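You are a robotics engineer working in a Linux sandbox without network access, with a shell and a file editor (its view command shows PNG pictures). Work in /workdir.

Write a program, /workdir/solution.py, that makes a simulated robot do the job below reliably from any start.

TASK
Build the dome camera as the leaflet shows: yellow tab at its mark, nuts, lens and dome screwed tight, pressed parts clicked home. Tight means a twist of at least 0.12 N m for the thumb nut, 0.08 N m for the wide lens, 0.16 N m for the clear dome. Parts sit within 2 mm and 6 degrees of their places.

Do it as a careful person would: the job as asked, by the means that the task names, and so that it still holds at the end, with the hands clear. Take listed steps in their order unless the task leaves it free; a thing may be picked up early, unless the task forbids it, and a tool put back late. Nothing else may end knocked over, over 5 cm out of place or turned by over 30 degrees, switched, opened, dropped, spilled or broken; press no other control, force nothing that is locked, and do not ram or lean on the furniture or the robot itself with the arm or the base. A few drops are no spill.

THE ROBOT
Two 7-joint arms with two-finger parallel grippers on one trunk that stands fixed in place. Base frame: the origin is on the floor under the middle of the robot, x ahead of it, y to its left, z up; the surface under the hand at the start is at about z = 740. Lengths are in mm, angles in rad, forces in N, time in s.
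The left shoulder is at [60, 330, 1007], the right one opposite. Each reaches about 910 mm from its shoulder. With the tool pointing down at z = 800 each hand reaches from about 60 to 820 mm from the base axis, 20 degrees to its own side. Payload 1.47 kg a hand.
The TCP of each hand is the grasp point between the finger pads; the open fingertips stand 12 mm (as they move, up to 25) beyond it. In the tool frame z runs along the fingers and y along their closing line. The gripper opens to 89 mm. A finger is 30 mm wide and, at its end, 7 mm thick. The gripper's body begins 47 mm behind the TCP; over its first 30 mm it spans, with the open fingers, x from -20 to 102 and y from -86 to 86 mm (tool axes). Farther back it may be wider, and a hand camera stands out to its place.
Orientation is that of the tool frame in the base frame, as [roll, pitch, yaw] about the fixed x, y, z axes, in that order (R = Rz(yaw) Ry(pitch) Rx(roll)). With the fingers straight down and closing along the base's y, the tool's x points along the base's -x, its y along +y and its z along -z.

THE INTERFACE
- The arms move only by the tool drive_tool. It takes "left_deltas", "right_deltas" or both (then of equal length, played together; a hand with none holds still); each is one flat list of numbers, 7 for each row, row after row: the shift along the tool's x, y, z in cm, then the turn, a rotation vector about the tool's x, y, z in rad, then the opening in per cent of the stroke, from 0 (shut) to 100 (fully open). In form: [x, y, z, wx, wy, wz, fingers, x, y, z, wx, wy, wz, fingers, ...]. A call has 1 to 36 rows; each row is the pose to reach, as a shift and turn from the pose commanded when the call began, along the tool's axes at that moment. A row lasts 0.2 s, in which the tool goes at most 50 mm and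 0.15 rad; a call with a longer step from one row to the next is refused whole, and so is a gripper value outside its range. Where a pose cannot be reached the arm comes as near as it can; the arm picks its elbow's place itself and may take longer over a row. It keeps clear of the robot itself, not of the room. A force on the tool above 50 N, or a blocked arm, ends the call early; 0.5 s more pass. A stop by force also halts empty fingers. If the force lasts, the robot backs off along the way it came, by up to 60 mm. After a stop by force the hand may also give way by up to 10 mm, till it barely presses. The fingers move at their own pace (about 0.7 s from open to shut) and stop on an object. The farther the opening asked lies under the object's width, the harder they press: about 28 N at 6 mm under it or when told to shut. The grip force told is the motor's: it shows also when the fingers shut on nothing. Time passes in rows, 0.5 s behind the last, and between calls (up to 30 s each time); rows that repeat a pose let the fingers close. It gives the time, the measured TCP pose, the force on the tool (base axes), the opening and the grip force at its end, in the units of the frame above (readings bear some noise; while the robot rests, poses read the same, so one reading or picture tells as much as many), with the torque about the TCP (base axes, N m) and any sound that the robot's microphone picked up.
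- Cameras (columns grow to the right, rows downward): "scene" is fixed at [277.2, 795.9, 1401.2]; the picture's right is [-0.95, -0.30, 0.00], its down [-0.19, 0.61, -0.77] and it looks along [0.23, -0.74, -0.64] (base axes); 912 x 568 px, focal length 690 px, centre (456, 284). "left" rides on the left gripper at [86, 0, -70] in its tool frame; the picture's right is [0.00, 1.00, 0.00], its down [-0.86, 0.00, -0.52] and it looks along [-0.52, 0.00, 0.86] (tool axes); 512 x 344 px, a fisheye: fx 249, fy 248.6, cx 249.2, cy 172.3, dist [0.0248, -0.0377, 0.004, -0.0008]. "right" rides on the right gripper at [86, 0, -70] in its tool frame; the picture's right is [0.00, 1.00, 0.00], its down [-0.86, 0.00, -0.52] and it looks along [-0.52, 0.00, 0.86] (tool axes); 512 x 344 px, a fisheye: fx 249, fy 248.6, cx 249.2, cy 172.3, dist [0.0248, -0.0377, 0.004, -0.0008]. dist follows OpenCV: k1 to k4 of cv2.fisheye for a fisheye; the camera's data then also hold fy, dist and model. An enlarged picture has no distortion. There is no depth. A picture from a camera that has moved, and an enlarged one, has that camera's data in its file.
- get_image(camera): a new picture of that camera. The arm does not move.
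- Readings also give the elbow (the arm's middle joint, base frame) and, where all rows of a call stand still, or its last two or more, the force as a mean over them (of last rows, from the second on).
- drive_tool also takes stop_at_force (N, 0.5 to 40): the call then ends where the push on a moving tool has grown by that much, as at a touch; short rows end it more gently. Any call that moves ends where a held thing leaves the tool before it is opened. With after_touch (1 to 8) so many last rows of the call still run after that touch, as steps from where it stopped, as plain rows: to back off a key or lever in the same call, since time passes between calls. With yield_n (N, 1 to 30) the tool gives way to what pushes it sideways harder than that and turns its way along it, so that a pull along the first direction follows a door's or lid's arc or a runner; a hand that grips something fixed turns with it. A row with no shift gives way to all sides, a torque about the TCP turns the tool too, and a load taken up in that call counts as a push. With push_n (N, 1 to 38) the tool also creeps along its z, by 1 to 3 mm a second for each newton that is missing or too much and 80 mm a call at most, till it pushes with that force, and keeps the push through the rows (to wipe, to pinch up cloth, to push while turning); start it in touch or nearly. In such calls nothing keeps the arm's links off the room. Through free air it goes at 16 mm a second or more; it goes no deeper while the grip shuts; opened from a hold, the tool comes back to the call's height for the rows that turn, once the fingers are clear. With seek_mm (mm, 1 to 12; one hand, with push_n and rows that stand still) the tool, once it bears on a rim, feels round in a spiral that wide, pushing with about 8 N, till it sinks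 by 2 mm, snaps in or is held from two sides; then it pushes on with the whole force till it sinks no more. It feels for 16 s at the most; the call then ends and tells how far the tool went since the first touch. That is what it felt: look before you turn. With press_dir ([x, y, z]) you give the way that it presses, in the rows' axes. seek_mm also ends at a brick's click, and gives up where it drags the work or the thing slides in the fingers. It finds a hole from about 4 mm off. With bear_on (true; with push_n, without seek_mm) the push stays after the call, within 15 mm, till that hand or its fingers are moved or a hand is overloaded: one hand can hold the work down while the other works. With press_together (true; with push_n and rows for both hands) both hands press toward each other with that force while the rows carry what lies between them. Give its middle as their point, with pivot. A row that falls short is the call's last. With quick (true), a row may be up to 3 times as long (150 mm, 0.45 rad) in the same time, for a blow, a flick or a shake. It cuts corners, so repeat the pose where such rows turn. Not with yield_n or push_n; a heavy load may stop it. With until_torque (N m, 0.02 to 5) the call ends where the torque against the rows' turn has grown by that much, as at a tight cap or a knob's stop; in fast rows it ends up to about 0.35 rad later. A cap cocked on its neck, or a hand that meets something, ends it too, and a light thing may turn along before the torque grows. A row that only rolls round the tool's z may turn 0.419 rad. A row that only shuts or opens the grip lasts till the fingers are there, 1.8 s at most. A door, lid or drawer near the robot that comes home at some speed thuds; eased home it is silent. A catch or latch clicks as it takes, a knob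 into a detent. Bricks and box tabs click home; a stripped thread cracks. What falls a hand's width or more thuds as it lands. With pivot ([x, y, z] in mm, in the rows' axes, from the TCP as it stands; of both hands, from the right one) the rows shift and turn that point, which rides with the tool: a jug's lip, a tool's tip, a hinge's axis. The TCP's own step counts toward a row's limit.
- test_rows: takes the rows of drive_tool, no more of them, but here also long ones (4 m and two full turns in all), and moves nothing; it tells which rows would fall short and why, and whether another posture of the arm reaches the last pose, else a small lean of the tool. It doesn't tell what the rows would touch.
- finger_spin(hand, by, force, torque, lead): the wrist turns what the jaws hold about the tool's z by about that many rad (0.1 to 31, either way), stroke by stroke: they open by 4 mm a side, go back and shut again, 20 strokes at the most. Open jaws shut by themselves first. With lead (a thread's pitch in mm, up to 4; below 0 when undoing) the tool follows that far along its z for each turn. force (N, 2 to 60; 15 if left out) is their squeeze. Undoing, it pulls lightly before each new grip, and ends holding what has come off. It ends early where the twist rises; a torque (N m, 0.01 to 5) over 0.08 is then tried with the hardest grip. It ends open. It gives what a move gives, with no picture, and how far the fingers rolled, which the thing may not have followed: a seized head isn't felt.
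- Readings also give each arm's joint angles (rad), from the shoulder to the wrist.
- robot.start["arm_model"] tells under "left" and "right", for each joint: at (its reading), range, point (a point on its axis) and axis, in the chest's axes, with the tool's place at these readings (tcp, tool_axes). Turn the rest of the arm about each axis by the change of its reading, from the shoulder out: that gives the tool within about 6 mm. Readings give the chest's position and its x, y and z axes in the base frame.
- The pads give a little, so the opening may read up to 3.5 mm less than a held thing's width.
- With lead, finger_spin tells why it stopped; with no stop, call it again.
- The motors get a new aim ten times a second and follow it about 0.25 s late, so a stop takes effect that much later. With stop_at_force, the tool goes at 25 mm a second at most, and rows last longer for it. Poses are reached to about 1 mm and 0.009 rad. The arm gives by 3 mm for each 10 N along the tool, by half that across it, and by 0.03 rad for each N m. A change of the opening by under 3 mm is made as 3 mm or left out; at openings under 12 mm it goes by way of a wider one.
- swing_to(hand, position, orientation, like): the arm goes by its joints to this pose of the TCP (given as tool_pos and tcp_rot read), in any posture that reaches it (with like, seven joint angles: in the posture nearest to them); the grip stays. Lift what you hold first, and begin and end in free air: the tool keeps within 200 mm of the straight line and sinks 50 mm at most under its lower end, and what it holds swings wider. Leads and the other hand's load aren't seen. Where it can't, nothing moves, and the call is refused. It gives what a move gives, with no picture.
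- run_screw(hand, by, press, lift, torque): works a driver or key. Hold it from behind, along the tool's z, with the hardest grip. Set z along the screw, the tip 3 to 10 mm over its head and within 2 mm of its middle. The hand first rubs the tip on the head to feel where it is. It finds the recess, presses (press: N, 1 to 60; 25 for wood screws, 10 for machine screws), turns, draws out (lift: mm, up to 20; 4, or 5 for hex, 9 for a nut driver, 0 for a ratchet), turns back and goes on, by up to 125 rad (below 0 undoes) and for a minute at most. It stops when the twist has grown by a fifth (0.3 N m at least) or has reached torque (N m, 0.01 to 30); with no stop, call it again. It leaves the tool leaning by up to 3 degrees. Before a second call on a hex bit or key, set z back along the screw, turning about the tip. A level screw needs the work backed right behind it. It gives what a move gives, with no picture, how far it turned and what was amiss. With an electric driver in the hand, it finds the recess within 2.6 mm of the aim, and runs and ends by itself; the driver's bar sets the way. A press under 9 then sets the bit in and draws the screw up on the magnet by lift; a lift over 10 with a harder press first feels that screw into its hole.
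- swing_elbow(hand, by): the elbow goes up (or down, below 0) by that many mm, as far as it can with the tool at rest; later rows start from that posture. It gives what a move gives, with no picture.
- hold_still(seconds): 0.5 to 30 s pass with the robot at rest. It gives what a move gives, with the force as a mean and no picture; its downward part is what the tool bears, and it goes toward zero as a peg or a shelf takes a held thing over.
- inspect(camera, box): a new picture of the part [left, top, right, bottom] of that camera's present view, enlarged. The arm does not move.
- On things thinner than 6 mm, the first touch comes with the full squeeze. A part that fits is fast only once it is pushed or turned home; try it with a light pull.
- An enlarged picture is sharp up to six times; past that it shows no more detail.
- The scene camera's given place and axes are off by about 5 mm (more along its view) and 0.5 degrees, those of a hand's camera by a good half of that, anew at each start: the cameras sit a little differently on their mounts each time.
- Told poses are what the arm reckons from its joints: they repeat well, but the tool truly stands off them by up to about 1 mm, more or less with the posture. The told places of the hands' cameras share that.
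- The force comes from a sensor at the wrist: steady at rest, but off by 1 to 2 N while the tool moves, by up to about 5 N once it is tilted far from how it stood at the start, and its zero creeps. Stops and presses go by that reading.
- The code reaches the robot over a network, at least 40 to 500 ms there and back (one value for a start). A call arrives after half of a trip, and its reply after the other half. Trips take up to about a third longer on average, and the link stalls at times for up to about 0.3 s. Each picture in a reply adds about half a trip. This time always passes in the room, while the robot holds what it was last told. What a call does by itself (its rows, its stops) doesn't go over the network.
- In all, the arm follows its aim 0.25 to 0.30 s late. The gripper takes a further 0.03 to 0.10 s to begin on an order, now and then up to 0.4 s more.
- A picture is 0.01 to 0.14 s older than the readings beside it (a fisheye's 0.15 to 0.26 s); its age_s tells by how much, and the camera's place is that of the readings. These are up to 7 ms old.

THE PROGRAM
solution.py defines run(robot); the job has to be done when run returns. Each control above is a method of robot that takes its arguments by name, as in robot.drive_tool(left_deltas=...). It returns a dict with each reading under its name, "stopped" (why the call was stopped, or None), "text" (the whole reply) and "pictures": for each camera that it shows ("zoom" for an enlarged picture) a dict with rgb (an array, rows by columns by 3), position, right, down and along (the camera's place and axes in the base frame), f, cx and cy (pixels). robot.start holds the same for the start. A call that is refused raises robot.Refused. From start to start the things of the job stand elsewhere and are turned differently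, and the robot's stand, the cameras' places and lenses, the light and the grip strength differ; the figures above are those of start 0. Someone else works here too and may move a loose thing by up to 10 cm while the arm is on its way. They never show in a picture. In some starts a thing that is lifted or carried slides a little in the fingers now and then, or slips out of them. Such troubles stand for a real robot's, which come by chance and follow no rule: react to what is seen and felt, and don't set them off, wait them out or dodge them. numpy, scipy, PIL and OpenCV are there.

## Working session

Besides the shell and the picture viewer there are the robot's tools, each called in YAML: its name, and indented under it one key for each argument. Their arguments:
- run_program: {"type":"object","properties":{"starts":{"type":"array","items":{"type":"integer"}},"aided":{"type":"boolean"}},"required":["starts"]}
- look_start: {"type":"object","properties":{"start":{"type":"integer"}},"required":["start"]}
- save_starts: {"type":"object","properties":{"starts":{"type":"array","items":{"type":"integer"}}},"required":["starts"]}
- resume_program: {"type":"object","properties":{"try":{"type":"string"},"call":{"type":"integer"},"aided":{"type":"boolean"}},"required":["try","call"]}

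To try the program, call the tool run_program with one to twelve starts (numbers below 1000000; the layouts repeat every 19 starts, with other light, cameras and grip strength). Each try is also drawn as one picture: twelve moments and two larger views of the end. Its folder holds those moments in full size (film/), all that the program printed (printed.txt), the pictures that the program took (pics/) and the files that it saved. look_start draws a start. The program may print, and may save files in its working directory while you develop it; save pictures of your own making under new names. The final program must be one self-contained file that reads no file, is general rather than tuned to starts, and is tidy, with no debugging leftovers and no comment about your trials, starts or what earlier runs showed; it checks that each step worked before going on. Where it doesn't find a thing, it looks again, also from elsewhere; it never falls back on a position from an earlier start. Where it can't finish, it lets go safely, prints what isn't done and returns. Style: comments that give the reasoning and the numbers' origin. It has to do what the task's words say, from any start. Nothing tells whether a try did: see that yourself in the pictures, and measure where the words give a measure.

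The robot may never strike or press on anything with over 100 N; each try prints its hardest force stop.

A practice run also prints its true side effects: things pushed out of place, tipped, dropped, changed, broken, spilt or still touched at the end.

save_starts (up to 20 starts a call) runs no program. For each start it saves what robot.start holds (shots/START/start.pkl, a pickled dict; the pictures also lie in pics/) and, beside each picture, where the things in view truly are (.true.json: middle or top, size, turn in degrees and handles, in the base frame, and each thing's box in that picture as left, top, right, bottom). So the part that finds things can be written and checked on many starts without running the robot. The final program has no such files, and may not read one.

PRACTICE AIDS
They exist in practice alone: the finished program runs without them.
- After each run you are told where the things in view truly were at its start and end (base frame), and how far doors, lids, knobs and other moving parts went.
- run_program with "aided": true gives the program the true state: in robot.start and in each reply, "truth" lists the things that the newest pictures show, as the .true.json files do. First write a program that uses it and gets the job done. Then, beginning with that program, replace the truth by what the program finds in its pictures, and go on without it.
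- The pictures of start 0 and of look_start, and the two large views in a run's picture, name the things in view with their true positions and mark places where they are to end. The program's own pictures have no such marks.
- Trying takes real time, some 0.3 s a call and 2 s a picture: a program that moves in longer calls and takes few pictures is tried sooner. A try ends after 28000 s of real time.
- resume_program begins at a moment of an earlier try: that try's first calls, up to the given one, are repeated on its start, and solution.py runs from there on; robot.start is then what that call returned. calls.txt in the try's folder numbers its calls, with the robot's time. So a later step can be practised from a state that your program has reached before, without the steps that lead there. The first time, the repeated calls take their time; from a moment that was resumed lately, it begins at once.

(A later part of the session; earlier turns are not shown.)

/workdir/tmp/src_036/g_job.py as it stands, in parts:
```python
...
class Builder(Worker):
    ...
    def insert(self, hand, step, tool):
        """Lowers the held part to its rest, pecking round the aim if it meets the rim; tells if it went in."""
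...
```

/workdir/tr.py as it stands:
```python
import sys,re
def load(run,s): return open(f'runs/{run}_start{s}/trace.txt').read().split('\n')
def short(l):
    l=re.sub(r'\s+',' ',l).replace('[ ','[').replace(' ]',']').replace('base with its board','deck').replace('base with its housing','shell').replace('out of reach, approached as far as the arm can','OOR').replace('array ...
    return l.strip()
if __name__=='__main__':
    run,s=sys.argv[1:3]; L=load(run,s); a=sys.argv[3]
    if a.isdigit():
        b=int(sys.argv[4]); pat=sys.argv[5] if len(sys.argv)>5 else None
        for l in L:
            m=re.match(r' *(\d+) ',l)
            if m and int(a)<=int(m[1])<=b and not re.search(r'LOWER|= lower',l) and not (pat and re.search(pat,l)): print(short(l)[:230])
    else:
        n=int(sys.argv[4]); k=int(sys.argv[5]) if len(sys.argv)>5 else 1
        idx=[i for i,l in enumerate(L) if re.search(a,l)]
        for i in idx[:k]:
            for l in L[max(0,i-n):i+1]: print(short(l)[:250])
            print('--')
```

```bash
cd /workdir; cat tv.py; python3 tr.py 036 46 936 1010 | cut -c1-150 | grep -v "^[0-9]* [0-9.]* twist" | head -75; python3 tv.py 036 46 900 1060 "camera base" "infrared ring" "wide lens"
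```

```text
import sys,json,math
run,s,a,b=sys.argv[1],sys.argv[2],int(sys.argv[3]),int(sys.argv[4]); names=sys.argv[5:]
for l in open(f'runs/{run}_start{s}/views.jsonl'):
    v=json.loads(l)
    if a<=v['n']<=b:
        base=[t for t in v['truth'] if t['name']=='camera base']
        o=[]
        for t in v['truth']:
            if any(n in t['name'] for n in names) and 'centre' in t and (not base or math.dist(t['centre'][:2],base[0]['centre'][:2])<70):
                o.append('%s %s z%s y%d%s'%(t['name'].split()[-1],[round(x) for x in t['centre'][:2]],t['foot_top_z'],t['yaw'],' tilt%s'%t['tilt'] if t.get('tilt') else ''))
        print(v['n'],' | '.join(o))
936 1671.3 FIT deck view 936 [577.34 43.78 739.49] yaw 101.6 lean 0.000 sup 0.70 n 226 moved [-0.19 -0.65 0.02] 0.6 true-fit [0.66 0.22 0.51] yaw -0.6
937 1671.3 FIT wide lens view 937 [577.13 44.14 794.58] yaw 101.6 lean 0.003 sup 0.77 n 170 moved [-0.4 -0.29 1.61] 0.6 true-fit [0.87 -0.14 0.42] yaw
937 1671.3 = standing_proud 1.593
937 1671.3 PRESENT right wide lens@[0. 0. 53.5]
938 1674.1 . R 8 [577. 44.7 841.8] y2.41 l0.00 w1.35 s-0.00 g38.0/0 [-1.2 0.5 -1.]
938 1674.1 CLOSE_ON right [577.34 43.78 823.56] 30
939 1675.1 . R 2 [576.6 43.9 841.8] y2.42 l0.00 w1.34 s-0.00 g38.0/0 [-1.3 0.5 -0.8]
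940 1676.8 . R 5 [578.2 42.9 823.8] y2.41 l0.01 w1.35 s-0.01 g38.0/0 [-1.3 0.4 -0.7] stop_=4
941 1678.0 . R 3 [577.3 43.7 823.9] y2.42 l0.00 w1.34 s-0.00 g38.0/0 [-1.2 0.2 -0.8]
942 1679.0 . R 1 [577.4 43.8 824.] y2.42 l0.00 w1.34 s-0.00 g30.0/28 [-1. 0.4 -0.7]
942 1679.0 RUN_DOWN right wide lens@[0. 0. 53.5] 1.593
943 1681.0 . R 6 [577.4 43.7 823.1] y-2.77 l0.00 w0.34 s0.09 g36.0/0 [-1.2 0.2 -0.9]
944 1682.7 . R 9 [577.1 44. 823.1] y-3.05 l0.00 w0.60 s0.06 g29.5/28 [-1.7 1.2 -0.1] until=0.05 STOP row 5: torque
945 1684.3 . R 4 [577.4 43.5 823.2] y-2.77 l0.00 w0.34 s0.09 g35.5/0 [-1.2 0.3 -0.9]
946 1687.7 . R 9 [577.2 43.3 823.2] y1.32 l0.00 w2.35 s-0.10 g29.5/27 [-1.5 -1.7 0.3] until=0.05
947 1690.3 . R 9 [577.1 45.1 823.9] y-2.77 l0.00 w0.34 s0.08 g35.5/0 [-1.2 0.4 -0.8]
948 1693.2 . R 9 [577.1 43.8 823.4] y1.71 l0.01 w1.99 s-0.07 g30.0/28 [-1.2 0.9 -0.1] until=0.05 STOP row 9: torque
949 1695.6 . R 8 [577.4 43.4 823.] y-2.76 l0.00 w0.33 s0.08 g36.0/0 [-1.2 0.4 -0.7]
950 1698.4 . R 9 [577.1 43.5 823.2] y2.25 l0.00 w1.49 s-0.03 g29.2/28 [-1.1 1.1 0.1] until=0.05 STOP row 7: torque
951 1700.6 . R 7 [577.8 43.7 823.7] y-2.77 l0.00 w0.33 s0.08 g36.5/0 [-1.2 0.4 -0.6]
952 1704.4 . R 9 [577.2 42.4 823.4] y1.31 l0.00 w2.34 s-0.11 g29.5/28 [-1.4 -1.2 0.4] until=0.05
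953 1707.0 . R 9 [577.4 44.7 823.7] y-2.76 l0.01 w0.32 s0.07 g36.0/0 [-1.4 0.3 -0.8]
954 1709.2 . R 9 [577.5 44.3 823.6] y3.11 l0.01 w0.70 s0.04 g30.0/28 [-1.5 0.5 0.5] until=0.05 STOP row 5: torque
955 1711.0 . R 5 [577.9 44.1 823.7] y-2.77 l0.00 w0.33 s0.07 g36.0/0 [-1.4 0.4 -0.7]
956 1714.4 . R 9 [576.9 42.9 823.2] y1.31 l0.00 w2.34 s-0.11 g29.5/28 [-0.6 1.2 0.4] until=0.05
957 1717.0 . R 9 [576.9 43.7 823.1] y-2.76 l0.01 w0.32 s0.07 g35.5/0 [-1.4 0.4 -0.7]
958 1720.4 . R 9 [577. 43.2 822.9] y1.31 l0.01 w2.33 s-0.12 g30.0/28 [-1.7 -1.7 -0.2] until=0.05
959 1723.0 . R 9 [578. 45. 823.9] y-2.76 l0.00 w0.32 s0.07 g36.0/0 [-1.2 0.4 -0.7]
960 1726.6 . R 9 [576.8 42.8 823.7] y1.32 l0.01 w2.33 s-0.11 g29.5/28 [-3.6 0.9 1.8] until=0.05
961 1729.3 . R 9 [578.2 43.1 823.4] y-2.77 l0.00 w0.32 s0.07 g35.5/0 [-1.2 0.3 -0.7]
962 1732.7 . R 9 [577.3 42.1 823.5] y1.31 l0.00 w2.33 s-0.12 g29.5/28 [0.3 -0.8 1.2] until=0.05
963 1735.3 . R 9 [576.3 45. 822.3] y-2.77 l0.01 w0.33 s0.07 g36.5/0 [-1.1 0.2 -0.6]
964 1738.1 . R 9 [577.5 44.3 822.] y1.93 l0.01 w1.76 s-0.07 g29.5/27 [-0.8 -0.1 -0.1] until=0.05 STOP row 8: torque
964 1738.1 TIGHTEN right wide lens@[0. 0. 53.5]
965 1740.1 . R 6 [585.3 40.7 823.4] y2.77 l0.00 w1.00 s0.01 g36.5/0 [-1.5 0.3 -0.8]
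966 1741.1 . R 1 [585.3 40.7 823.4] y2.76 l0.00 w1.00 s0.01 g30.0/28 [-1.4 0.5 -0.7]
966 1741.1 HOLD_DOWN left -0.724 wide lens@[0. 0. 53.5]
967 1747.0 . L 24 [379.7 379.4 979.8] y0.85 l0.79 w-2.22 s0.23 g0.0/22 [0.1 0.8 -0.8]
968 1750.0 . L 12 [503. 108.7 858.2] y0.85 l0.79 w-1.89 s-0.06 g0.0/22 [-0.1 0.8 -0.7]
969 1751.6 . L 5 [543.1 74.9 812.5] y0.85 l0.79 w-2.10 s-0.29 g0.0/22 [-0.1 0.6 -0.9]
970 1752.8 . L 3 [546.2 70.2 808.1] y0.85 l0.79 w-2.11 s-0.30 g0.0/22 [0. 0.7 -0.9] stop_=6
971 1755.3 . L 11 [546. 71.4 801.1] y0.85 l0.79 w-2.12 s-0.32 g0.0/23 [0.1 0.6 0.] stop_=4 STOP row 9: force
972 1757.1 . L 6 [547.7 69.4 791.6] y0.84 l0.80 w-2.14 s-0.33 g0.0/22 [-6.4 4.8 14.6] push_=18 bear_=True
973 1758.7 . R 5 [584. 37.4 823.4] y2.42 l0.01 w1.32 s-0.02 g30.0/28 [1.7 0. -0.8]
974 1760.3 . R 5 [582. 36.9 823.5] y2.19 l0.01 w1.52 s-0.04 g30.0/28 [1.4 0.1 -0.8]
975 1762.0 . R 5 [581.4 36.5 823.3] y2.07 l0.00 w1.63 s-0.05 g29.5/28 [1. 0.1 -0.8]
976 1763.8 . R 5 [584.9 39.7 824.2] y2.76 l0.00 w1.00 s0.01 g35.5/0 [-1.3 0.3 -0.8]
977 1764.8 . R 1 [585.2 39.2 824.4] y2.76 l0.01 w1.00 s0.01 g30.0/28 [-3.2 -1.5 -0.3]
978 1766.5 . R 5 [585.1 38.7 824.4] y2.70 l0.00 w1.06 s0.00 g30.0/28 [-1. -0.7 0.8]
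979 1768.1 . R 5 [585. 38.3 824.4] y2.63 l0.01 w1.12 s-0.00 g30.0/28 [-0.6 -2.1 1.6]
980 1769.7 . R 5 [584.7 37.8 824.4] y2.56 l0.00 w1.19 s-0.01 g30.0/28 [1.8 -0.6 0.7]
981 1771.3 . R 5 [584.6 37.4 824.4] y2.49 l0.00 w1.25 s-0.02 g30.0/28 [1.6 -0.3 0.4]
982 1773.0 . R 5 [584.4 36.8 824.3] y2.42 l0.00 w1.31 s-0.02 g30.0/28 [1.3 -0.4 0.6]
983 1774.6 . R 5 [584.1 36.4 824.3] y2.35 l0.00 w1.38 s-0.03 g30.0/28 [1.8 -0.5 0.7]
984 1776.2 . R 5 [583.7 35.9 824.3] y2.27 l0.00 w1.44 s-0.04 g30.0/28 [3. 0.4 -0.1]
985 1777.8 . R 5 [583.2 35.5 824.3] y2.20 l0.00 w1.51 s-0.04 g30.0/28 [3.6 0.5 -0.2]
986 1779.5 . R 5 [582.8 34.9 824.2] y2.13 l0.00 w1.57 s-0.05 g30.0/28 [3.4 0.5 -0.2]
987 1781.1 . R 5 [582.3 34.5 824.2] y2.06 l0.00 w1.63 s-0.06 g30.0/28 [4.3 1.1 -0.9]
988 1783.8 . R 5 [583.9 41.3 823.2] y2.77 l0.00 w0.99 s0.00 g36.0/0 [-1.2 0.5 -0.9]
989 1784.8 . R 1 [583.2 39.4 823.] y2.77 l0.01 w1.00 s0.01 g30.0/28 [-3.5 -2.7 0.3]
990 1786.6 . R 5 [583.3 39.2 823.] y2.70 l0.01 w1.06 s0.00 g30.0/28 [-1.8 -2.6 -0.4]
991 1788.2 . R 5 [583.3 38.9 823.] y2.63 l0.01 w1.12 s-0.01 g30.0/28 [-0.5 -2. -0.8]
992 1789.8 . R 5 [583.1 38.4 823.1] y2.56 l0.01 w1.18 s-0.01 g30.0/28 [-0.4 -2.2 -1.]
993 1791.5 . R 5 [583. 38.3 823.1] y2.49 l0.01 w1.25 s-0.02 g30.0/28 [-0.3 -1.8 -0.9]
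994 1793.1 . R 5 [582.8 37.9 823.1] y2.42 l0.00 w1.31 s-0.02 g30.0/28 [1.3 -1.4 -0.8]
995 1794.7 . R 5 [582.5 37.7 823.2] y2.35 l0.01 w1.38 s-0.03 g30.0/27 [1.6 -1.9 -0.9]
996 1796.3 . R 5 [582.3 37.5 823.2] y2.28 l0.01 w1.44 s-0.03 g30.0/28 [1. -1.5 -0.8]
997 1797.9 . R 5 [582. 37.1 823.4] y2.21 l0.01 w1.51 s-0.04 g30.0/28 [2.8 -1.1 -0.9]
998 1799.6 . R 5 [581.6 36.9 823.4] y2.14 l0.01 w1.57 s-0.05 g30.0/28 [2.8 -1.2 -0.8]
999 1801.2 . R 5 [581.5 36.5 823.1] y2.07 l0.01 w1.63 s-0.05 g30.0/28 [2.8 -1.1 -0.8]
1000 1803.4 . R 5 [584. 41.4 823.9] y2.77 l0.00 w0.99 s0.00 g35.5/0 [-1.5 0.4 -0.7]
1001 1804.4 . R 1 [583.3 38.6 823.6] y2.77 l0.01 w0.99 s0.00 g29.5/28 [-3.6 -3.1 0.3]
1002 1806.0 . R 5 [583.3 38.3 823.6] y2.70 l0.00 w1.05 s-0.00 g29.5/28 [-2.2 -3.2 0.4]
1003 1807.7 . R 5 [583.4 38.3 823.6] y2.63 l0.01 w1.11 s-0.01 g29.5/28 [-1.8 -3.3 0.1]
1004 1809.3 . R 5 [583.3 38.2 823.4] y2.56 l0.00 w1.18 s-0.02 g29.5/29 [-1.5 -2.2 -0.1]
917 base [578, 44] z[740.0, 765.0] y101 | ring [578, 44] z[785.0, 800.0] y86
918 base [578, 44] z[740.0, 765.0] y101 | ring [578, 44] z[785.0, 800.0] y86
922 base [578, 44] z[740.0, 765.0] y101 | ring [578, 44] z[785.0, 800.0] y86
927 base [578, 44] z[740.0, 765.0] y101 | ring [578, 44] z[785.0, 800.0] y86 | lens [543, 53] z[812.0, 825.0] y-50 tilt1
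928 base [578, 44] z[740.0, 765.0] y101 | ring [578, 44] z[785.0, 800.0] y86 | lens [543, 53] z[812.0, 825.0] y-50 tilt1
936 base [578, 44] z[740.0, 765.0] y101 | ring [578, 44] z[785.0, 800.0] y86 | lens [578, 44] z[795.0, 808.0] y-105
937 base [578, 44] z[740.0, 765.0] y101 | ring [578, 44] z[785.0, 800.0] y86 | lens [578, 44] z[795.0, 808.0] y-105
1032 base [572, 45] z[740.0, 765.0] y106 | ring [572, 45] z[785.0, 800.0] y-61 | lens [572, 45] z[794.0, 807.0] y108
1039 base [572, 45] z[740.0, 765.0] y106 | ring [572, 45] z[785.0, 800.0] y-61 | lens [572, 45] z[794.0, 807.0] y108
1040 base [572, 45] z[740.0, 765.0] y106 | ring [572, 45] z[785.0, 800.0] y-61 | lens [572, 45] z[794.0, 807.0] y108
1056 base [572, 45] z[740.0, 765.0] y107 | ring [572, 45] z[785.0, 800.0] y-61 | lens [572, 45] z[794.0, 807.0] y108
1057 base [572, 45] z[740.0, 765.0] y107 | ring [572, 45] z[785.0, 800.0] y-61 | lens [572, 45] z[794.0, 807.0] y108
```

```bash
cd /workdir; for s in 42 43 45; do python3 - $s <<'E'
import sys,re
sys.path.insert(0,'.')
from tr import *
L=load('036',sys.argv[1]); on=0
for l in L:
    if re.search('HOLD_DOWN.*(lens|dome)',l): on=1
    if on:
        if 'LOWER' in l or '= lower' in l: continue
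        if re.search(r'HOLD|stop_=4|stop_=6|push_|twist|TROUBLE|= tighten',l) or (on>6 and ' . ' in l and on<16): print(short(l)[:140])
        on+=1
        if '= tighten' in l or 'TROUBLE' in l: on=0
E
done | head -100
```

```text
904 1948.9 HOLD_DOWN left -0.879 wide lens@[0. 0. 53.5]
908 1960.7 . L 3 [558.1 -31.8 808.1] y0.70 l0.79 w-2.63 s-0.81 g0.0/22 [0.1 -1.3 0.6] stop_=6
909 1963.2 . L 10 [557.4 -31.8 802.4] y0.69 l0.79 w-2.63 s-0.81 g0.0/21 [0.3 -1.3 1.5] stop_=4 STOP row 8: force
910 1965.4 . L 6 [557.7 -32.2 801.6] y0.68 l0.80 w-2.63 s-0.80 g0.0/22 [-7.4 5.5 16.7] push_=18 bear_=True
911 1967.3 . R 5 [589.6 -70.7 823.5] y2.26 l0.00 w1.35 s0.01 g30.1/27 [2.7 -0.3 0.]
911 1967.3 twist 0.128
912 1969.3 . R 5 [589.3 -71.1 823.5] y2.20 l0.00 w1.41 s0.01 g30.1/28 [2. -1.3 0.]
912 1969.3 twist 0.138
913 1971.2 . R 5 [588.9 -71.1 823.4] y2.14 l0.00 w1.46 s0.00 g30.1/28 [1.8 -0.4 0.1]
913 1971.2 twist 0.131
914 1973.1 . R 5 [588.4 -71.3 823.4] y2.08 l0.00 w1.51 s-0.00 g30.1/28 [1.9 -0.3 0.]
914 1973.1 twist 0.163
916 1976.9 = tighten 0.146
1083 2314.6 HOLD_DOWN left -0.882 clear dome@[0 0 37]
1087 2327.5 . L 3 [549. -18.3 800.3] y0.69 l0.79 w-2.21 s-0.38 g0.0/20 [0.9 -1.1 0.6] stop_=6
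1088 2329.7 . L 10 [549. -18.2 797.1] y0.69 l0.79 w-2.21 s-0.38 g0.0/20 [1.1 -1.5 1.6] stop_=4 STOP row 6: force
1089 2331.8 . L 6 [549.6 -19. 796.5] y0.68 l0.80 w-2.25 s-0.41 g0.0/20 [-5.8 4.9 17.] push_=18 bear_=True
1090 2333.7 . R 5 [591.5 -72.2 806.5] y2.28 l0.01 w1.43 s0.11 g58.9/27 [-0.3 -3.7 0.7]
1090 2333.7 twist 0.467
1091 2335.5 . R 1 [591.2 -72.2 806.6] y2.28 l0.01 w1.43 s0.11 g67.5/0 [0.5 0.4 0.2]
1092 2338.1 . L 8 [514. 24.5 842.5] y0.69 l0.78 w-2.15 s-0.29 g0.0/21 [1.2 -1.2 0.4]
1092 2338.1 = tighten 0.453
897 1824.5 HOLD_DOWN left -0.768 wide lens@[0. 0. 53.5]
902 1837.1 . L 3 [410.1 -51.6 807.4] y0.81 l0.80 w-1.07 s0.43 g0.0/22 [-0.1 -0.2 0.4] stop_=6
903 1839.5 . L 10 [410.8 -50.8 802.5] y0.80 l0.79 w-1.07 s0.45 g0.0/22 [-0.1 0.3 0.7] stop_=4 STOP row 8: force
904 1841.5 . L 6 [411.3 -51.2 801.7] y0.80 l0.81 w-1.07 s0.44 g0.0/22 [-5.8 6.1 16.1] push_=18 bear_=True
905 1843.3 . R 5 [446. -84.5 823.6] y2.38 l0.00 w1.73 s0.41 g30.0/28 [-0.3 1.3 -0.3]
905 1843.3 twist 0.116
906 1844.5 . R 1 [446.4 -85. 823.8] y2.37 l0.00 w1.74 s0.40 g38.0/0 [0.4 -0.2 -0.5]
907 1846.9 . L 8 [370.8 -12.4 849.5] y0.80 l0.79 w-1.32 s0.18 g0.0/22 [-0.3 -0.1 0.3]
907 1846.9 = tighten 0.128
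1208 2390.1 HOLD_DOWN left -0.768 clear dome@[0 0 37]
1213 2400.6 TROUBLE hold_down the left hand does not reach its place
1296 2542.4 HOLD_DOWN left -0.765 clear dome@[0 0 37]
1300 2551.6 TROUBLE hold_down the left hand does not reach its place
1243 2078.7 HOLD_DOWN left -0.697 wide lens@[0. 0. 53.5]
1247 2090.7 . L 3 [494.2 52.7 807.6] y0.87 l0.79 w-1.16 s0.55 g0.0/22 [0.5 -0.2 1.] stop_=6
1248 2093.3 . L 10 [493.8 52.8 796.8] y0.88 l0.79 w-1.16 s0.54 g0.0/22 [0.7 -0.2 0.9] stop_=4
1248 2093.3 TROUBLE hold_down the holding hand finds no hold
1313 2209.8 HOLD_DOWN right 0.772 wide lens@[0. 0. 53.5]
1317 2219.6 . R 3 [498.5 -4.1 807.6] y-0.80 l0.79 w-2.47 s-0.76 g0.0/22 [-1.9 1.2 0.] stop_=6
1318 2221.9 . R 10 [496.9 -3.3 801.4] y-0.80 l0.79 w-2.47 s-0.77 g0.0/22 [-1.8 0.5 0.4] stop_=4 STOP row 8: force
1319 2223.7 . R 6 [498.4 -1.6 792.3] y-0.79 l0.79 w-2.48 s-0.77 g0.0/23 [-7.4 -4.8 15.9] push_=18 bear_=True
1320 2226.0 . L 5 [533.8 31.7 824.2] y-2.38 l0.00 w1.07 s-0.25 g29.9/29 [0.1 -2.1 0.]
1320 2226.0 twist 0.035
1321 2227.6 . L 5 [536.4 31.4 824.3] y-2.60 l0.00 w0.87 s-0.23 g29.6/28 [3.4 -0.9 -0.1]
1321 2227.6 twist 0.162
1322 2228.6 . L 1 [535. 31.1 824.6] y-2.60 l0.00 w0.87 s-0.23 g38.3/0 [0.7 -1. 0.]
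1323 2230.7 . R 8 [459.1 -41.2 840.5] y-0.80 l0.79 w-2.35 s-0.63 g0.0/22 [-1.9 0.7 0.2]
1323 2230.7 = tighten 0.171
```

```bash
cd /workdir; for s in 40 39 43; do python3 tr.py 036 $s "TROUBLE close_on" 13 1 | grep -v "LOWER" | cut -c1-200; done
```

```text
817 1700.1 . L 1 [388.7 210.5 775.3] y2.79 l0.00 w-0.35 s-0.35 g29.9/0 [0.1 0. 0.5]
818 1702.2 . L 6 [389.3 211. 827.] y2.79 l0.00 w-0.41 s-0.40 g29.9/0 [-0.1 0.6 0.2]
818 1702.2 = relay radio card[390. 210. 748.]
818 1702.2 PICK Plan(0.0 left radio card[390. 210. 748.] y-1.92 held[-15.1 0. 28.2] lean0.96 -> None)
819 1703.8 . ELBOW left -0.40 -> -0.14 [-0.2 0.2 -0.4] left hand OOR: row 1
820 1707.1 . L 11 [376.9 214.9 827.] y2.79 l0.96 w-2.19 s-2.19 g29.9/0 [-2. 0.2 -1.6]
821 1707.1 FIT radio card view 821 [390.92 210.08 748.15] yaw -110.2 lean 0.000 sup 0.75 n 144 moved [0.92 0.08 0.15] -0.2 true-fit [-0.92 0.92 -0.15] yaw 0.2
821 1707.1 CLOSE_ON left [377.37 215.06 776.69] 21.700
822 1708.9 . L 2 [376.9 214.7 827.] y2.79 l0.96 w-2.19 s-2.19 g29.9/0 [-1.7 0.3 -1.5]
823 1712.0 . L 12 [378.3 215.6 782.7] y2.78 l0.95 w-1.80 s-1.79 g29.9/0 [-1.6 0.1 -1.2] stop_=4 left hand OOR: row 11 (row 11: joint 5 at its end (1 is at the shoulder); short by 6.0 mm and 0.0
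824 1713.3 . L 3 [378.5 215.2 781.4] y2.78 l0.95 w-1.75 s-1.74 g29.9/0 [-1.8 0.1 -1.3] stop_=6 left hand OOR: row 2 (row 2: joint 5 at its end (1 is at the shoulder); short by 5.0 mm and 0.017
824 1713.3 = lower 4.706
824 1713.3 TROUBLE close_on the fingers do not get round the part
--
900 1790.6 seal[412. -248.]0.94 microphone[489. 429.]0.83 capsule[522. -101.]0.76 liner[448. -49.]0.77 ring[597. -199.]0.68 housing[627. -338.]0.91 lens[493. -224.]0.65 dome[688. -180.]0.69 module[718
900 1790.6 DO microphone@[-31.2 16.9 17.] 1
900 1790.6 PICK Plan(10.0 left microphone[489. 429. 740.] y1.57 held[0. 0. 32.31] lean0.00 -> ([544.32, -44.71, 758.34]), 0.8))
901 1808.8 . ELBOW right -2.23 -> -2.28 [0. -0.2 -0.3] right hand OOR: row 1
902 1812.0 . R 12 [379.6 -380.6 980.1] y2.55 l0.00 w-2.23 s-2.66 g88.9/0 [-0.2 0. 0.]
903 1815.2 . L 9 [487.8 429.7 826.7] y1.57 l0.00 w-1.98 s-0.18 g19.6/0 [-0.3 1.2 -1.]
904 1815.2 FIT microphone view 904 [487.58 428.91 739.98] yaw 90.0 lean 0.000 sup 1.00 n 130 moved [-1.02 -0.05 0.03] 0.0 true-fit [0.42 -0.91 0.02] yaw -78.0
904 1815.2 CLOSE_ON left [487.58 428.91 772.29] 11.800
905 1816.9 . L 2 [488.7 428.7 826.7] y1.57 l0.00 w-1.98 s-0.18 g19.6/0 [-0.2 1.2 -1.]
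906 1820.1 . L 12 [487. 428.9 772.7] y1.57 l0.01 w-2.11 s-0.31 g19.6/0 [0.5 1.2 -0.7] stop_=4
906 1820.1 = lower 0.412
907 1821.4 . L 1 [486.9 428.8 772.6] y1.57 l0.01 w-2.11 s-0.31 g0.0/23 [0.3 1.2 -0.8]
907 1821.4 TROUBLE close_on the fingers do not get round the part
--
134 294.4 FIT spacer sleeve view 134 [458.77 -42.25 743.98] yaw -169.6 lean 0.004 sup 0.87 n 125 moved [0.76 0.5 -0.47] -0.1 true-fit [0.23 0.25 0.02] yaw 82.6
134 294.4 = standing_proud -0.677
134 294.4 DO spacer sleeve@[29.55 -23.1 4.6] 0
134 294.4 PICK Plan(20.6 left spacer sleeve[261. 314. 740.] y0.79 held[0. 0. 29.84] lean0.00 -> ([400.34, -53.28, 747.06]), -0.08))
135 299.3 . R 14 [379.7 -380.4 979.7] y1.66 l0.01 w1.31 s-0.02 g20.8/0 [0.6 0.3 0.]
136 303.3 . L 16 [261.7 314.3 827.] y0.79 l0.00 w-2.27 s0.01 g20.8/0 [0. 0.3 -0.1]
137 303.3 FIT spacer sleeve view 137 [260.98 313.82 739.91] yaw 45.0 lean 0.000 sup 0.99 n 125 moved [-0.15 -0.13 -0.16] 0.0 true-fit [0.02 0.18 0.09] yaw -76.0
137 303.3 CLOSE_ON left [260.98 313.82 769.75] 13
138 305.0 . L 2 [260.6 313.4 827.] y0.78 l0.01 w-2.28 s-0.00 g20.8/0 [0.5 0.2 -0.2]
139 308.4 . L 13 [261.1 313.9 769.5] y0.79 l0.00 w-1.89 s0.39 g20.8/0 [0.2 -0.1 0.1] stop_=4
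139 308.4 = lower -0.255
140 309.6 . L 1 [261.1 313.9 769.6] y0.79 l0.00 w-1.89 s0.39 g0.0/22 [0.1 -0.2 0.1]
140 309.6 TROUBLE close_on the fingers do not get round the part
--
```

```bash
cd /workdir; python3 - <<'E'
import sys,re
from tr import *
for s in (42,43):
    L=load('036',s); on=0
    for l in L:
        if re.search('DO light seal',l): on=1
        if on and re.search('PRESS_HOME|DO housing',l): break
        if on and not re.search('LOWER|= lower',l): print(short(l)[:170])
    print()
E
```

```text
927 1994.4 DO light seal@[0 0 53] 4
927 1994.4 PICK Plan(63.3 right light seal[544. -223. 749.] y-2.88 held[-19.25 -17. 28.59] lean0.79 -> ([585.07, -65.06, 800.65]), -2.71))
928 2001.8 . R 20 [542.2 -240.5 834.9] y-2.88 l0.78 w0.60 s0.68 g9.6/0 [0.6 -0.4 -1.4]
929 2001.8 FIT light seal view 929 [546.47 -224.23 748.06] yaw -165.0 lean 0.000 sup 0.72 n 89 moved [2.46 -1.63 -0.49] 0.0 true-fit [-1.47 0.23 -0.06] yaw 22.0
929 2001.8 CLOSE_ON right [544.49 -242.36 781.89] 2.400
930 2003.7 . R 2 [544.1 -242.8 835.1] y-2.88 l0.78 w0.60 s0.69 g9.6/0 [0.6 -0.5 -1.7]
931 2007.1 . R 12 [545.1 -242.2 781.5] y-2.88 l0.78 w0.61 s0.69 g9.6/0 [0.3 -0.7 -1.4] stop_=4
932 2008.4 . R 1 [545. -242.2 781.5] y-2.88 l0.78 w0.61 s0.69 g2.6/25 [0.2 -0.5 -1.3]
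933 2012.2 . R 14 [551.2 -99.2 852.] y-2.71 l0.79 w0.61 s0.61 g2.6/24 [0.3 -0.4 -1.1]
934 2012.2 FIT light seal view 934 [550.86 -80.78 818.77] yaw -155.2 lean 0.004 sup 0.83 n 78 moved [1.09 0.41 0.13] 0.0 true-fit [-0.86 -0.22 -0.77] yaw 16.2
935 2012.2 FIT deck view 935 [586.69 -64.25 740.42] yaw 69.4 lean 0.000 sup 0.69 n 142 moved [1.63 0.81 0.28] -0.4 true-fit [-1.69 -0.75 -0.42] yaw -0.4
935 2012.2 INSERT right light seal@[0 0 53] [586.97 -82.7 834.14]
936 2015.2 . R 3 [586.7 -82.3 852.6] y-2.72 l0.79 w0.70 s0.68 g2.6/25 [0.2 -0.5 -1.3]
937 2016.9 . R 4 [587.2 -82.9 841.1] y-2.72 l0.79 w0.72 s0.71 g2.6/24 [0.7 -0.6 -1.5] stop_=4
938 2018.4 . R 3 [587.3 -82.8 842.3] y-2.72 l0.79 w0.73 s0.72 g2.6/25 [0.6 -0.4 -1.2]
939 2020.0 . R 3 [587. -82.5 841.] y-2.72 l0.79 w0.72 s0.71 g2.6/24 [0.6 -0.4 -1.2]
940 2021.8 . R 10 [586.6 -82.7 838.2] y-2.71 l0.79 w0.72 s0.71 g2.6/25 [0.3 -0.6 -1.] stop_=4 STOP row 5: force
941 2023.7 . R 7 [586.2 -82.8 835.3] y-2.72 l0.79 w0.72 s0.70 g2.6/25 [0.5 -0.5 -1.] stop_=6 STOP row 4: force
941 2023.7 = insert True
942 2025.0 . R 1 [586.5 -83. 835.6] y-2.72 l0.79 w0.72 s0.70 g9.9/0 [0.7 -0.7 -0.6]
943 2026.6 . R 3 [587.4 -82.9 847.4] y-2.72 l0.79 w0.72 s0.70 g9.9/0 [0.5 -0.7 -1.4]
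943 2026.6 STANDING_PROUD right light seal@[0 0 53]
944 2029.8 . R 10 [554.3 -78.3 844.2] y-2.72 l0.01 w0.28 s0.24 g9.9/0 [0.2 0.6 0.]
945 2029.8 FIT deck view 945 [585.3 -64.54 740.14] yaw 69.4 lean 0.000 sup 0.64 n 222 moved [-1.39 -0.29 -0.29] 0.1 true-fit [-0.3 -0.46 -0.14] yaw -0.4
946 2029.8 FIT light seal view 946 [584.98 -64.68 793.83] yaw 69.4 lean 0.006 sup 0.83 n 169 moved [-1.72 -0.43 0.41] 0.1 true-fit [0.02 -0.32 -0.83] yaw 149.6
946 2029.8 = standing_proud 0.693

914 1857.7 DO light seal@[0 0 53] 4
914 1857.7 PICK Plan(63.4 left light seal[566. -133. 740.] y2.36 held[-19.25 17. 28.59] lean0.79 -> ([441.29, -79.87, 800.29]), 2.4))
915 1862.3 . R 12 [380.4 -380. 980.2] y2.20 l0.00 w0.53 s-0.26 g38.0/0 [0.3 -0.1 -0.6]
916 1863.5 . ELBOW left -2.08 -> -2.08 [0. 0. 0.] left hand OOR: row 1
917 1867.4 . L 17 [554.8 -99.6 835.] y2.35 l0.76 w-2.08 s-2.01 g10.0/0 [0. 0.4 0.6] left hand OOR: row 14 (row 14: joint 1 at its end (1 is at the shoulder); short by 21.
918 1868.6 . L 5 [554.8 -99. 834.1] y2.36 l0.76 w-2.08 s-2.00 g10.0/0 [0.2 0.1 0.5] left hand OOR: row 2 (row 2: joint 1 at its end (1 is at the shoulder); short by 20.0 
919 1869.9 . L 5 [555.8 -98.9 832.7] y2.36 l0.76 w-2.07 s-2.00 g10.0/0 [-0.2 -0.2 0.5] left hand OOR: row 2 (row 2: joint 1 at its end (1 is at the shoulder); short by 21
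920 1871.2 . L 5 [556.8 -99.1 832.] y2.36 l0.76 w-2.07 s-2.00 g10.0/0 [-0.1 0. 0.7] left hand OOR: row 2 (row 2: joint 1 at its end (1 is at the shoulder); short by 20.0 
921 1872.4 . L 5 [558.3 -98.2 832.2] y2.36 l0.76 w-2.08 s-2.00 g10.0/0 [0.1 -0.1 0.9] left hand OOR: row 2 (row 2: joint 1 at its end (1 is at the shoulder); short by 20.
922 1873.6 . L 5 [558.1 -98.3 832.2] y2.36 l0.76 w-2.08 s-2.00 g10.0/0 [0. -0.2 0.8] left hand OOR: row 2 (row 2: joint 1 at its end (1 is at the shoulder); short by 21.0
923 1874.8 . L 5 [558.2 -98.2 832.2] y2.36 l0.76 w-2.08 s-2.00 g10.0/0 [0. -0.1 0.7] left hand OOR: row 2 (row 2: joint 1 at its end (1 is at the shoulder); short by 24.0
924 1876.0 . L 5 [558.2 -98.3 832.2] y2.36 l0.76 w-2.08 s-2.00 g10.0/0 [-0.1 -0.1 0.8] left hand OOR: row 2 (row 2: joint 1 at its end (1 is at the shoulder); short by 24
924 1876.0 TROUBLE pick the left hand does not reach its place
924 1876.0 WITHDRAW
925 1877.2 . L 1 [558.2 -98.2 832.2] y2.36 l0.76 w-2.08 s-2.00 g17.9/0 [0. -0.2 0.7]
926 1879.0 . L 5 [535.5 -76.3 864.3] y2.36 l0.76 w-2.05 s-1.97 g17.9/0 [0. 0. 0.6]
927 1884.2 . L 22 [378. 379.2 979.1] y-2.24 l0.00 w-1.48 s-2.23 g17.9/0 [-0.6 0. -0.4]
927 1884.2 SURVEY
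928 1888.0 . L 13 [336.1 120.1 960.5] y2.52 l0.00 w-2.24 s-2.27 g88.8/0 [-0.2 0.2 -0.6]
929 1890.4 . L 8 [336.7 120. 960.] y1.76 l0.00 w-2.89 s-2.16 g88.8/0 [-0.3 0.4 -1.]
930 1891.8 . L 3 [335.2 120.2 959.9] y1.65 l0.00 w-2.97 s-2.14 g88.8/0 [-0.5 -0.1 -0.5]
931 1893.2 . L 3 [336.6 119.4 960.3] y1.62 l0.00 w-3.00 s-2.13 g88.8/0 [-0.6 -0.2 -0.4]
933 1895.9 . L 7 [486. 120.9 959.6] y2.32 l0.00 w-2.79 s-2.43 g88.8/0 [-0.9 0.2 -0.7]
934 1897.5 . L 4 [485.5 119.7 960.] y2.11 l0.01 w-2.97 s-2.40 g88.8/0 [-0.7 -0.4 -0.7]
935 1898.9 . L 3 [486.5 120.3 960.3] y2.09 l0.00 w-3.00 s-2.41 g88.8/0 [-0.6 0. -0.5]
937 1900.7 . L 7 [529.8 122. 959.9] y2.26 l0.01 w-3.06 s-2.59 g88.8/0 [-0.6 0.4 -0.7] left hand OOR: row 3 (row 3: joint 1, 6, 7 at its end (1 is at the shoulder); short 
938 1901.9 . L 6 [530.7 123.8 959.9] y2.27 l0.01 w-3.05 s-2.59 g88.8/0 [-0.8 -0.3 -0.4] left hand OOR: row 2 (row 2: joint 1, 6, 7 at its end (1 is at the shoulder); shor
939 1903.1 . L 6 [532.9 124.4 959.9] y2.28 l0.01 w-3.05 s-2.60 g88.8/0 [-0.9 0.1 -0.6] left hand OOR: row 2 (row 2: joint 1, 6, 7 at its end (1 is at the shoulder); short
940 1904.3 . L 6 [535.4 125.7 960.3] y2.29 l0.02 w-3.05 s-2.61 g88.8/0 [-1.1 -0.1 -0.3] left hand OOR: row 2 (row 2: joint 1, 6, 7 at its end (1 is at the shoulder); shor
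941 1905.5 . L 6 [537.4 126.7 960.2] y2.29 l0.02 w-3.06 s-2.61 g88.8/0 [-0.9 -0.1 -0.5] left hand OOR: row 2 (row 2: joint 1, 6, 7 at its end (1 is at the shoulder); shor
942 1906.8 . L 6 [539.8 128.6 959.2] y2.30 l0.02 w-3.06 s-2.62 g88.8/0 [-1. 0.1 -0.4] left hand OOR: row 2 (row 2: joint 1, 6, 7 at its end (1 is at the shoulder); short 
943 1908.0 . L 6 [539.3 128.4 960.2] y2.31 l0.02 w-3.06 s-2.62 g88.8/0 [-1. -0.2 -0.4] left hand OOR: row 2 (row 2: joint 1, 6, 7 at its end (1 is at the shoulder); short
944 1909.2 . L 6 [541.6 130.4 959.7] y2.31 l0.03 w-3.05 s-2.61 g88.8/0 [-0.7 -0.1 -0.6] left hand OOR: row 2 (row 2: joint 1, 6, 7 at its end (1 is at the shoulder); shor
946 1912.0 . L 13 [603.1 297. 959.5] y3.12 l0.01 w-2.91 s-2.94 g88.8/0 [-0.6 0.3 -1.3] left hand OOR: row 8 (row 8: joint 1, 6 at its end (1 is at the shoulder); short by
947 1913.4 . L 7 [604.3 304.7 959.8] y-3.13 l0.01 w-2.90 s-2.95 g88.8/0 [-0.8 0.2 -0.5] left hand OOR: row 2 (row 2: joint 1, 6 at its end (1 is at the shoulder); short b
948 1915.0 . L 6 [606.5 314.7 958.9] y-3.09 l0.02 w-2.87 s-2.95 g88.8/0 [-1. 0.2 -0.6] left hand OOR: row 2 (row 2: joint 1, 6 at its end (1 is at the shoulder); short by
949 1916.2 . L 6 [606.5 319.8 960.3] y-3.07 l0.02 w-2.88 s-2.97 g88.8/0 [-0.2 0.7 -1.1] left hand OOR: row 2 (row 2: joint 1, 6 at its end (1 is at the shoulder); short b
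950 1917.4 . L 6 [607.9 327.5 958.6] y-3.04 l0.02 w-2.87 s-2.98 g88.8/0 [-0.9 0.2 -0.4] left hand OOR: row 2 (row 2: joint 1, 6 at its end (1 is at the shoulder); short b
951 1918.7 . L 5 [608.6 331.1 960.7] y-3.02 l0.03 w-2.85 s-2.97 g88.8/0 [-0.5 -0.1 -0.9] left hand OOR: row 2 (row 2: joint 1, 6 at its end (1 is at the shoulder); short 
952 1919.9 . L 5 [609.1 333.3 960.7] y-3.01 l0.03 w-2.85 s-2.97 g88.8/0 [-0.7 0.3 -0.6] left hand OOR: row 2 (row 2: joint 1, 6 at its end (1 is at the shoulder); short b
953 1921.1 . L 5 [610. 336.2 959.9] y-3.00 l0.04 w-2.84 s-2.97 g88.8/0 [-0.5 0.3 -0.5] left hand OOR: row 2 (row 2: joint 6 at its end (1 is at the shoulder); short by 28
955 1923.8 . L 7 [485.2 420.5 960.4] y-2.46 l0.00 w-2.33 s-2.79 g88.8/0 [-0.9 0.4 -0.6]
956 1926.0 . L 7 [486.7 419.5 959.7] y-3.14 l0.00 w-2.83 s-2.63 g88.8/0 [-0.5 0.3 -0.6]
957 1927.6 . L 4 [486.1 419.9 959.9] y2.98 l0.00 w-2.92 s-2.55 g88.8/0 [-0.8 0.3 -0.7]
958 1929.0 . L 3 [486.2 420.1 960.1] y2.91 l0.00 w-2.98 s-2.54 g88.8/0 [-0.9 0.2 -0.8]
960 1931.6 . L 7 [335.1 420.5 959.8] y-2.79 l0.01 w-2.44 s-2.47 g88.8/0 [-0.8 0.4 -0.6]
961 1933.8 . L 7 [336.1 420.1 960.6] y2.93 l0.01 w-2.84 s-2.31 g88.8/0 [-0.7 -0.3 -0.4]
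962 1935.4 . L 4 [336.2 420. 960.] y2.77 l0.01 w-2.94 s-2.25 g88.8/0 [-0.6 0. -0.8]
963 1936.8 . L 3 [336.1 419.8 960.] y2.71 l0.01 w-2.99 s-2.24 g88.8/0 [-0.7 0.7 -0.5]
965 1938.4 . ELBOW left -2.24 -> -2.29 [-0.1 0.5 0.3] left hand OOR: row 1
966 1941.6 . L 12 [380.4 379.4 979.3] y-2.54 l0.00 w-2.21 s-2.66 g88.8/0 [-0.7 0.4 -0.5]
967 1947.4 . R 23 [335.6 -120. 959.2] y-1.18 l0.00 w-1.80 s-0.49 g88.8/0 [-0.2 -0.2 -0.1]
968 1950.8 . R 13 [336.2 -120. 959.7] y-0.00 l0.00 w-2.89 s-0.40 g88.8/0 [0.1 0. -0.2]
970 1953.5 . R 7 [486.9 -119.5 960.5] y-0.58 l0.01 w-2.02 s0.08 g88.8/0 [0.1 -0.3 -0.2]
971 1956.1 . R 9 [485.1 -120.3 959.8] y0.00 l0.00 w-2.62 s0.06 g88.8/0 [0.1 -0.1 -0.1]
973 1958.6 . R 6 [650.6 -120.1 959.8] y-0.28 l0.01 w-2.23 s0.29 g88.8/0 [-0.1 -0.1 -0.2]
974 1960.8 . R 7 [649.6 -119.6 960.6] y-0.00 l0.00 w-2.48 s0.31 g88.8/0 [0.1 -0.5 -0.1]
976 1964.0 . R 9 [651.6 -420.2 959.8] y-0.78 l0.00 w-2.25 s0.27 g88.8/0 [0.1 -0.1 -0.2]
977 1966.4 . R 8 [649.2 -420. 959.7] y-0.31 l0.00 w-2.69 s0.30 g88.8/0 [0.2 0.1 -0.2]
979 1968.8 . R 6 [485.9 -420.9 960.3] y-0.60 l0.00 w-2.92 s-0.16 g88.8/0 [0.1 -0.1 -0.2]
980 1970.2 . R 3 [486.2 -419.7 959.6] y-0.51 l0.00 w-2.99 s-0.16 g88.8/0 [0.2 -0.2 -0.1]
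982 1973.0 . R 7 [336.8 -419.9 960.] y-1.11 l0.01 w-2.83 s-0.48 g88.8/0 [0.1 0. -0.2]
983 1974.6 . R 4 [335.6 -419.9 960.1] y-0.94 l0.00 w-2.97 s-0.45 g88.8/0 [0. -0.4 -0.4]
984 1976.0 . R 3 [335.3 -419.8 960.1] y-0.91 l0.00 w-3.00 s-0.45 g88.8/0 [0. 0. -0.4]
985 1976.0 LEARN 12 missing [] work ([440.2 , -80.15, 741.55]), 1.61) leaflet [((664.0), 0.16)] trays 2
985 1976.0 housing[450. -394.]0.85 dome[520. -240.]0.67 seal[565. -133.]0.85 liner[316. -146.]0.68
985 1976.0 DO light seal@[0 0 53] 4
985 1976.0 PICK Plan(63.8 right light seal[565. -133. 740.] y-2.62 held[-19.25 17. 28.59] lean0.79 -> ([440.21, -80.16, 802.05]), -2.58))
986 1987.2 . ELBOW right -0.45 -> -0.26 [1. -0.9 0.] right hand OOR: row 1
987 1993.5 . R 22 [551.1 -120.4 826.9] y-2.62 l0.78 w-1.86 s-1.75 g10.8/0 [-1.1 -0.3 0.4]
988 1993.5 FIT light seal view 988 [565.71 -129.88 739.99] yaw -150.0 lean 0.000 sup 0.55 n 86 moved [0.26 3.19 0.14] 0.0 true-fit [1.29 -3.12 0.01] yaw -20.0
988 1993.5 CLOSE_ON right [551.49 -118.46 773.82] 2.400
989 1995.1 . R 2 [551.2 -118.2 827.] y-2.62 l0.78 w-1.86 s-1.74 g10.8/0 [-1. -0.3 0.3]
990 1998.3 . R 12 [551.3 -119. 774.1] y-2.62 l0.78 w-1.93 s-1.81 g10.8/0 [-1. -0.5 0.5] stop_=4
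991 1999.5 . R 1 [551.1 -118.9 774.3] y-2.62 l0.79 w-1.94 s-1.82 g2.3/24 [-1.2 0. 1.2]
992 2003.6 . R 16 [393.1 -91.5 855.1] y-2.57 l0.79 w-1.95 s-2.00 g2.3/24 [-0.8 -0.5 0.4]
993 2003.6 FIT light seal view 993 [408.41 -101.21 820.64] yaw -147.3 lean 0.002 sup 0.90 n 80 moved [0.28 0.65 0.02] -0.0 true-fit [-0.41 -0.79 0.36] yaw -17.7
994 2003.6 FIT deck view 994 [441.4 -78.68 740.02] yaw 92.4 lean 0.000 sup 0.72 n 141 moved [1.2 1.47 -1.52] 0.0 true-fit [-0.4 -1.32 -0.02] yaw 0.6
994 2003.6 INSERT right light seal@[0 0 53] [426.06 -68.74 834.91]
995 2006.0 . R 3 [426.6 -68.6 854.7] y-2.58 l0.79 w-1.98 s-2.03 g2.3/24 [-1.1 -0.5 0.2]
996 2007.6 . R 4 [425.4 -69.3 842.4] y-2.58 l0.79 w-1.98 s-2.04 g2.3/24 [-1.3 -0.3 0.4] stop_=4
997 2009.0 . R 3 [426.6 -68.3 842.8] y-2.57 l0.78 w-1.98 s-2.02 g2.3/24 [-1.1 -0.1 0.2]
998 2010.5 . R 3 [425.3 -69.2 842.1] y-2.58 l0.79 w-1.98 s-2.04 g2.3/24 [-1.1 -0.1 0.2]
999 2011.9 . R 3 [426.1 -68.1 842.9] y-2.58 l0.79 w-1.97 s-2.03 g2.3/24 [-1. -0.5 0.3]
1000 2014.7 . R 11 [426.2 -69. 834.7] y-2.58 l0.79 w-1.97 s-2.03 g2.3/24 [-1.1 -0.6 1.3] stop_=4 STOP row 10: force
1000 2014.7 = insert True
1001 2015.9 . R 1 [427.1 -69.4 835.] y-2.58 l0.79 w-1.97 s-2.02 g10.0/0 [-1.4 -1.2 1.6]
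1002 2017.3 . R 3 [426.6 -69.3 846.3] y-2.58 l0.79 w-1.96 s-2.02 g10.0/0 [-1.1 -0.3 0.3]
1002 2017.3 STANDING_PROUD right light seal@[0 0 53]
1003 2020.6 . R 10 [411.9 -96.9 844.] y-2.57 l0.01 w-0.55 s-0.56 g10.0/0 [0. 0. 0.]
1004 2020.6 FIT deck view 1004 [440.99 -79.62 739.66] yaw 92.6 lean 0.000 sup 0.69 n 214 moved [-0.41 -0.94 -0.36] 0.2 true-fit [0.01 -0.38 0.34] yaw 0.4
1005 2020.6 FIT light seal view 1005 [440.52 -79.53 792.97] yaw 92.6 lean 0.004 sup 0.84 n 166 moved [-0.88 -0.84 -0.05] 0.2 true-fit [-0.52 -0.47 0.03] yaw 102.4
1005 2020.6 = standing_proud 0.311
```

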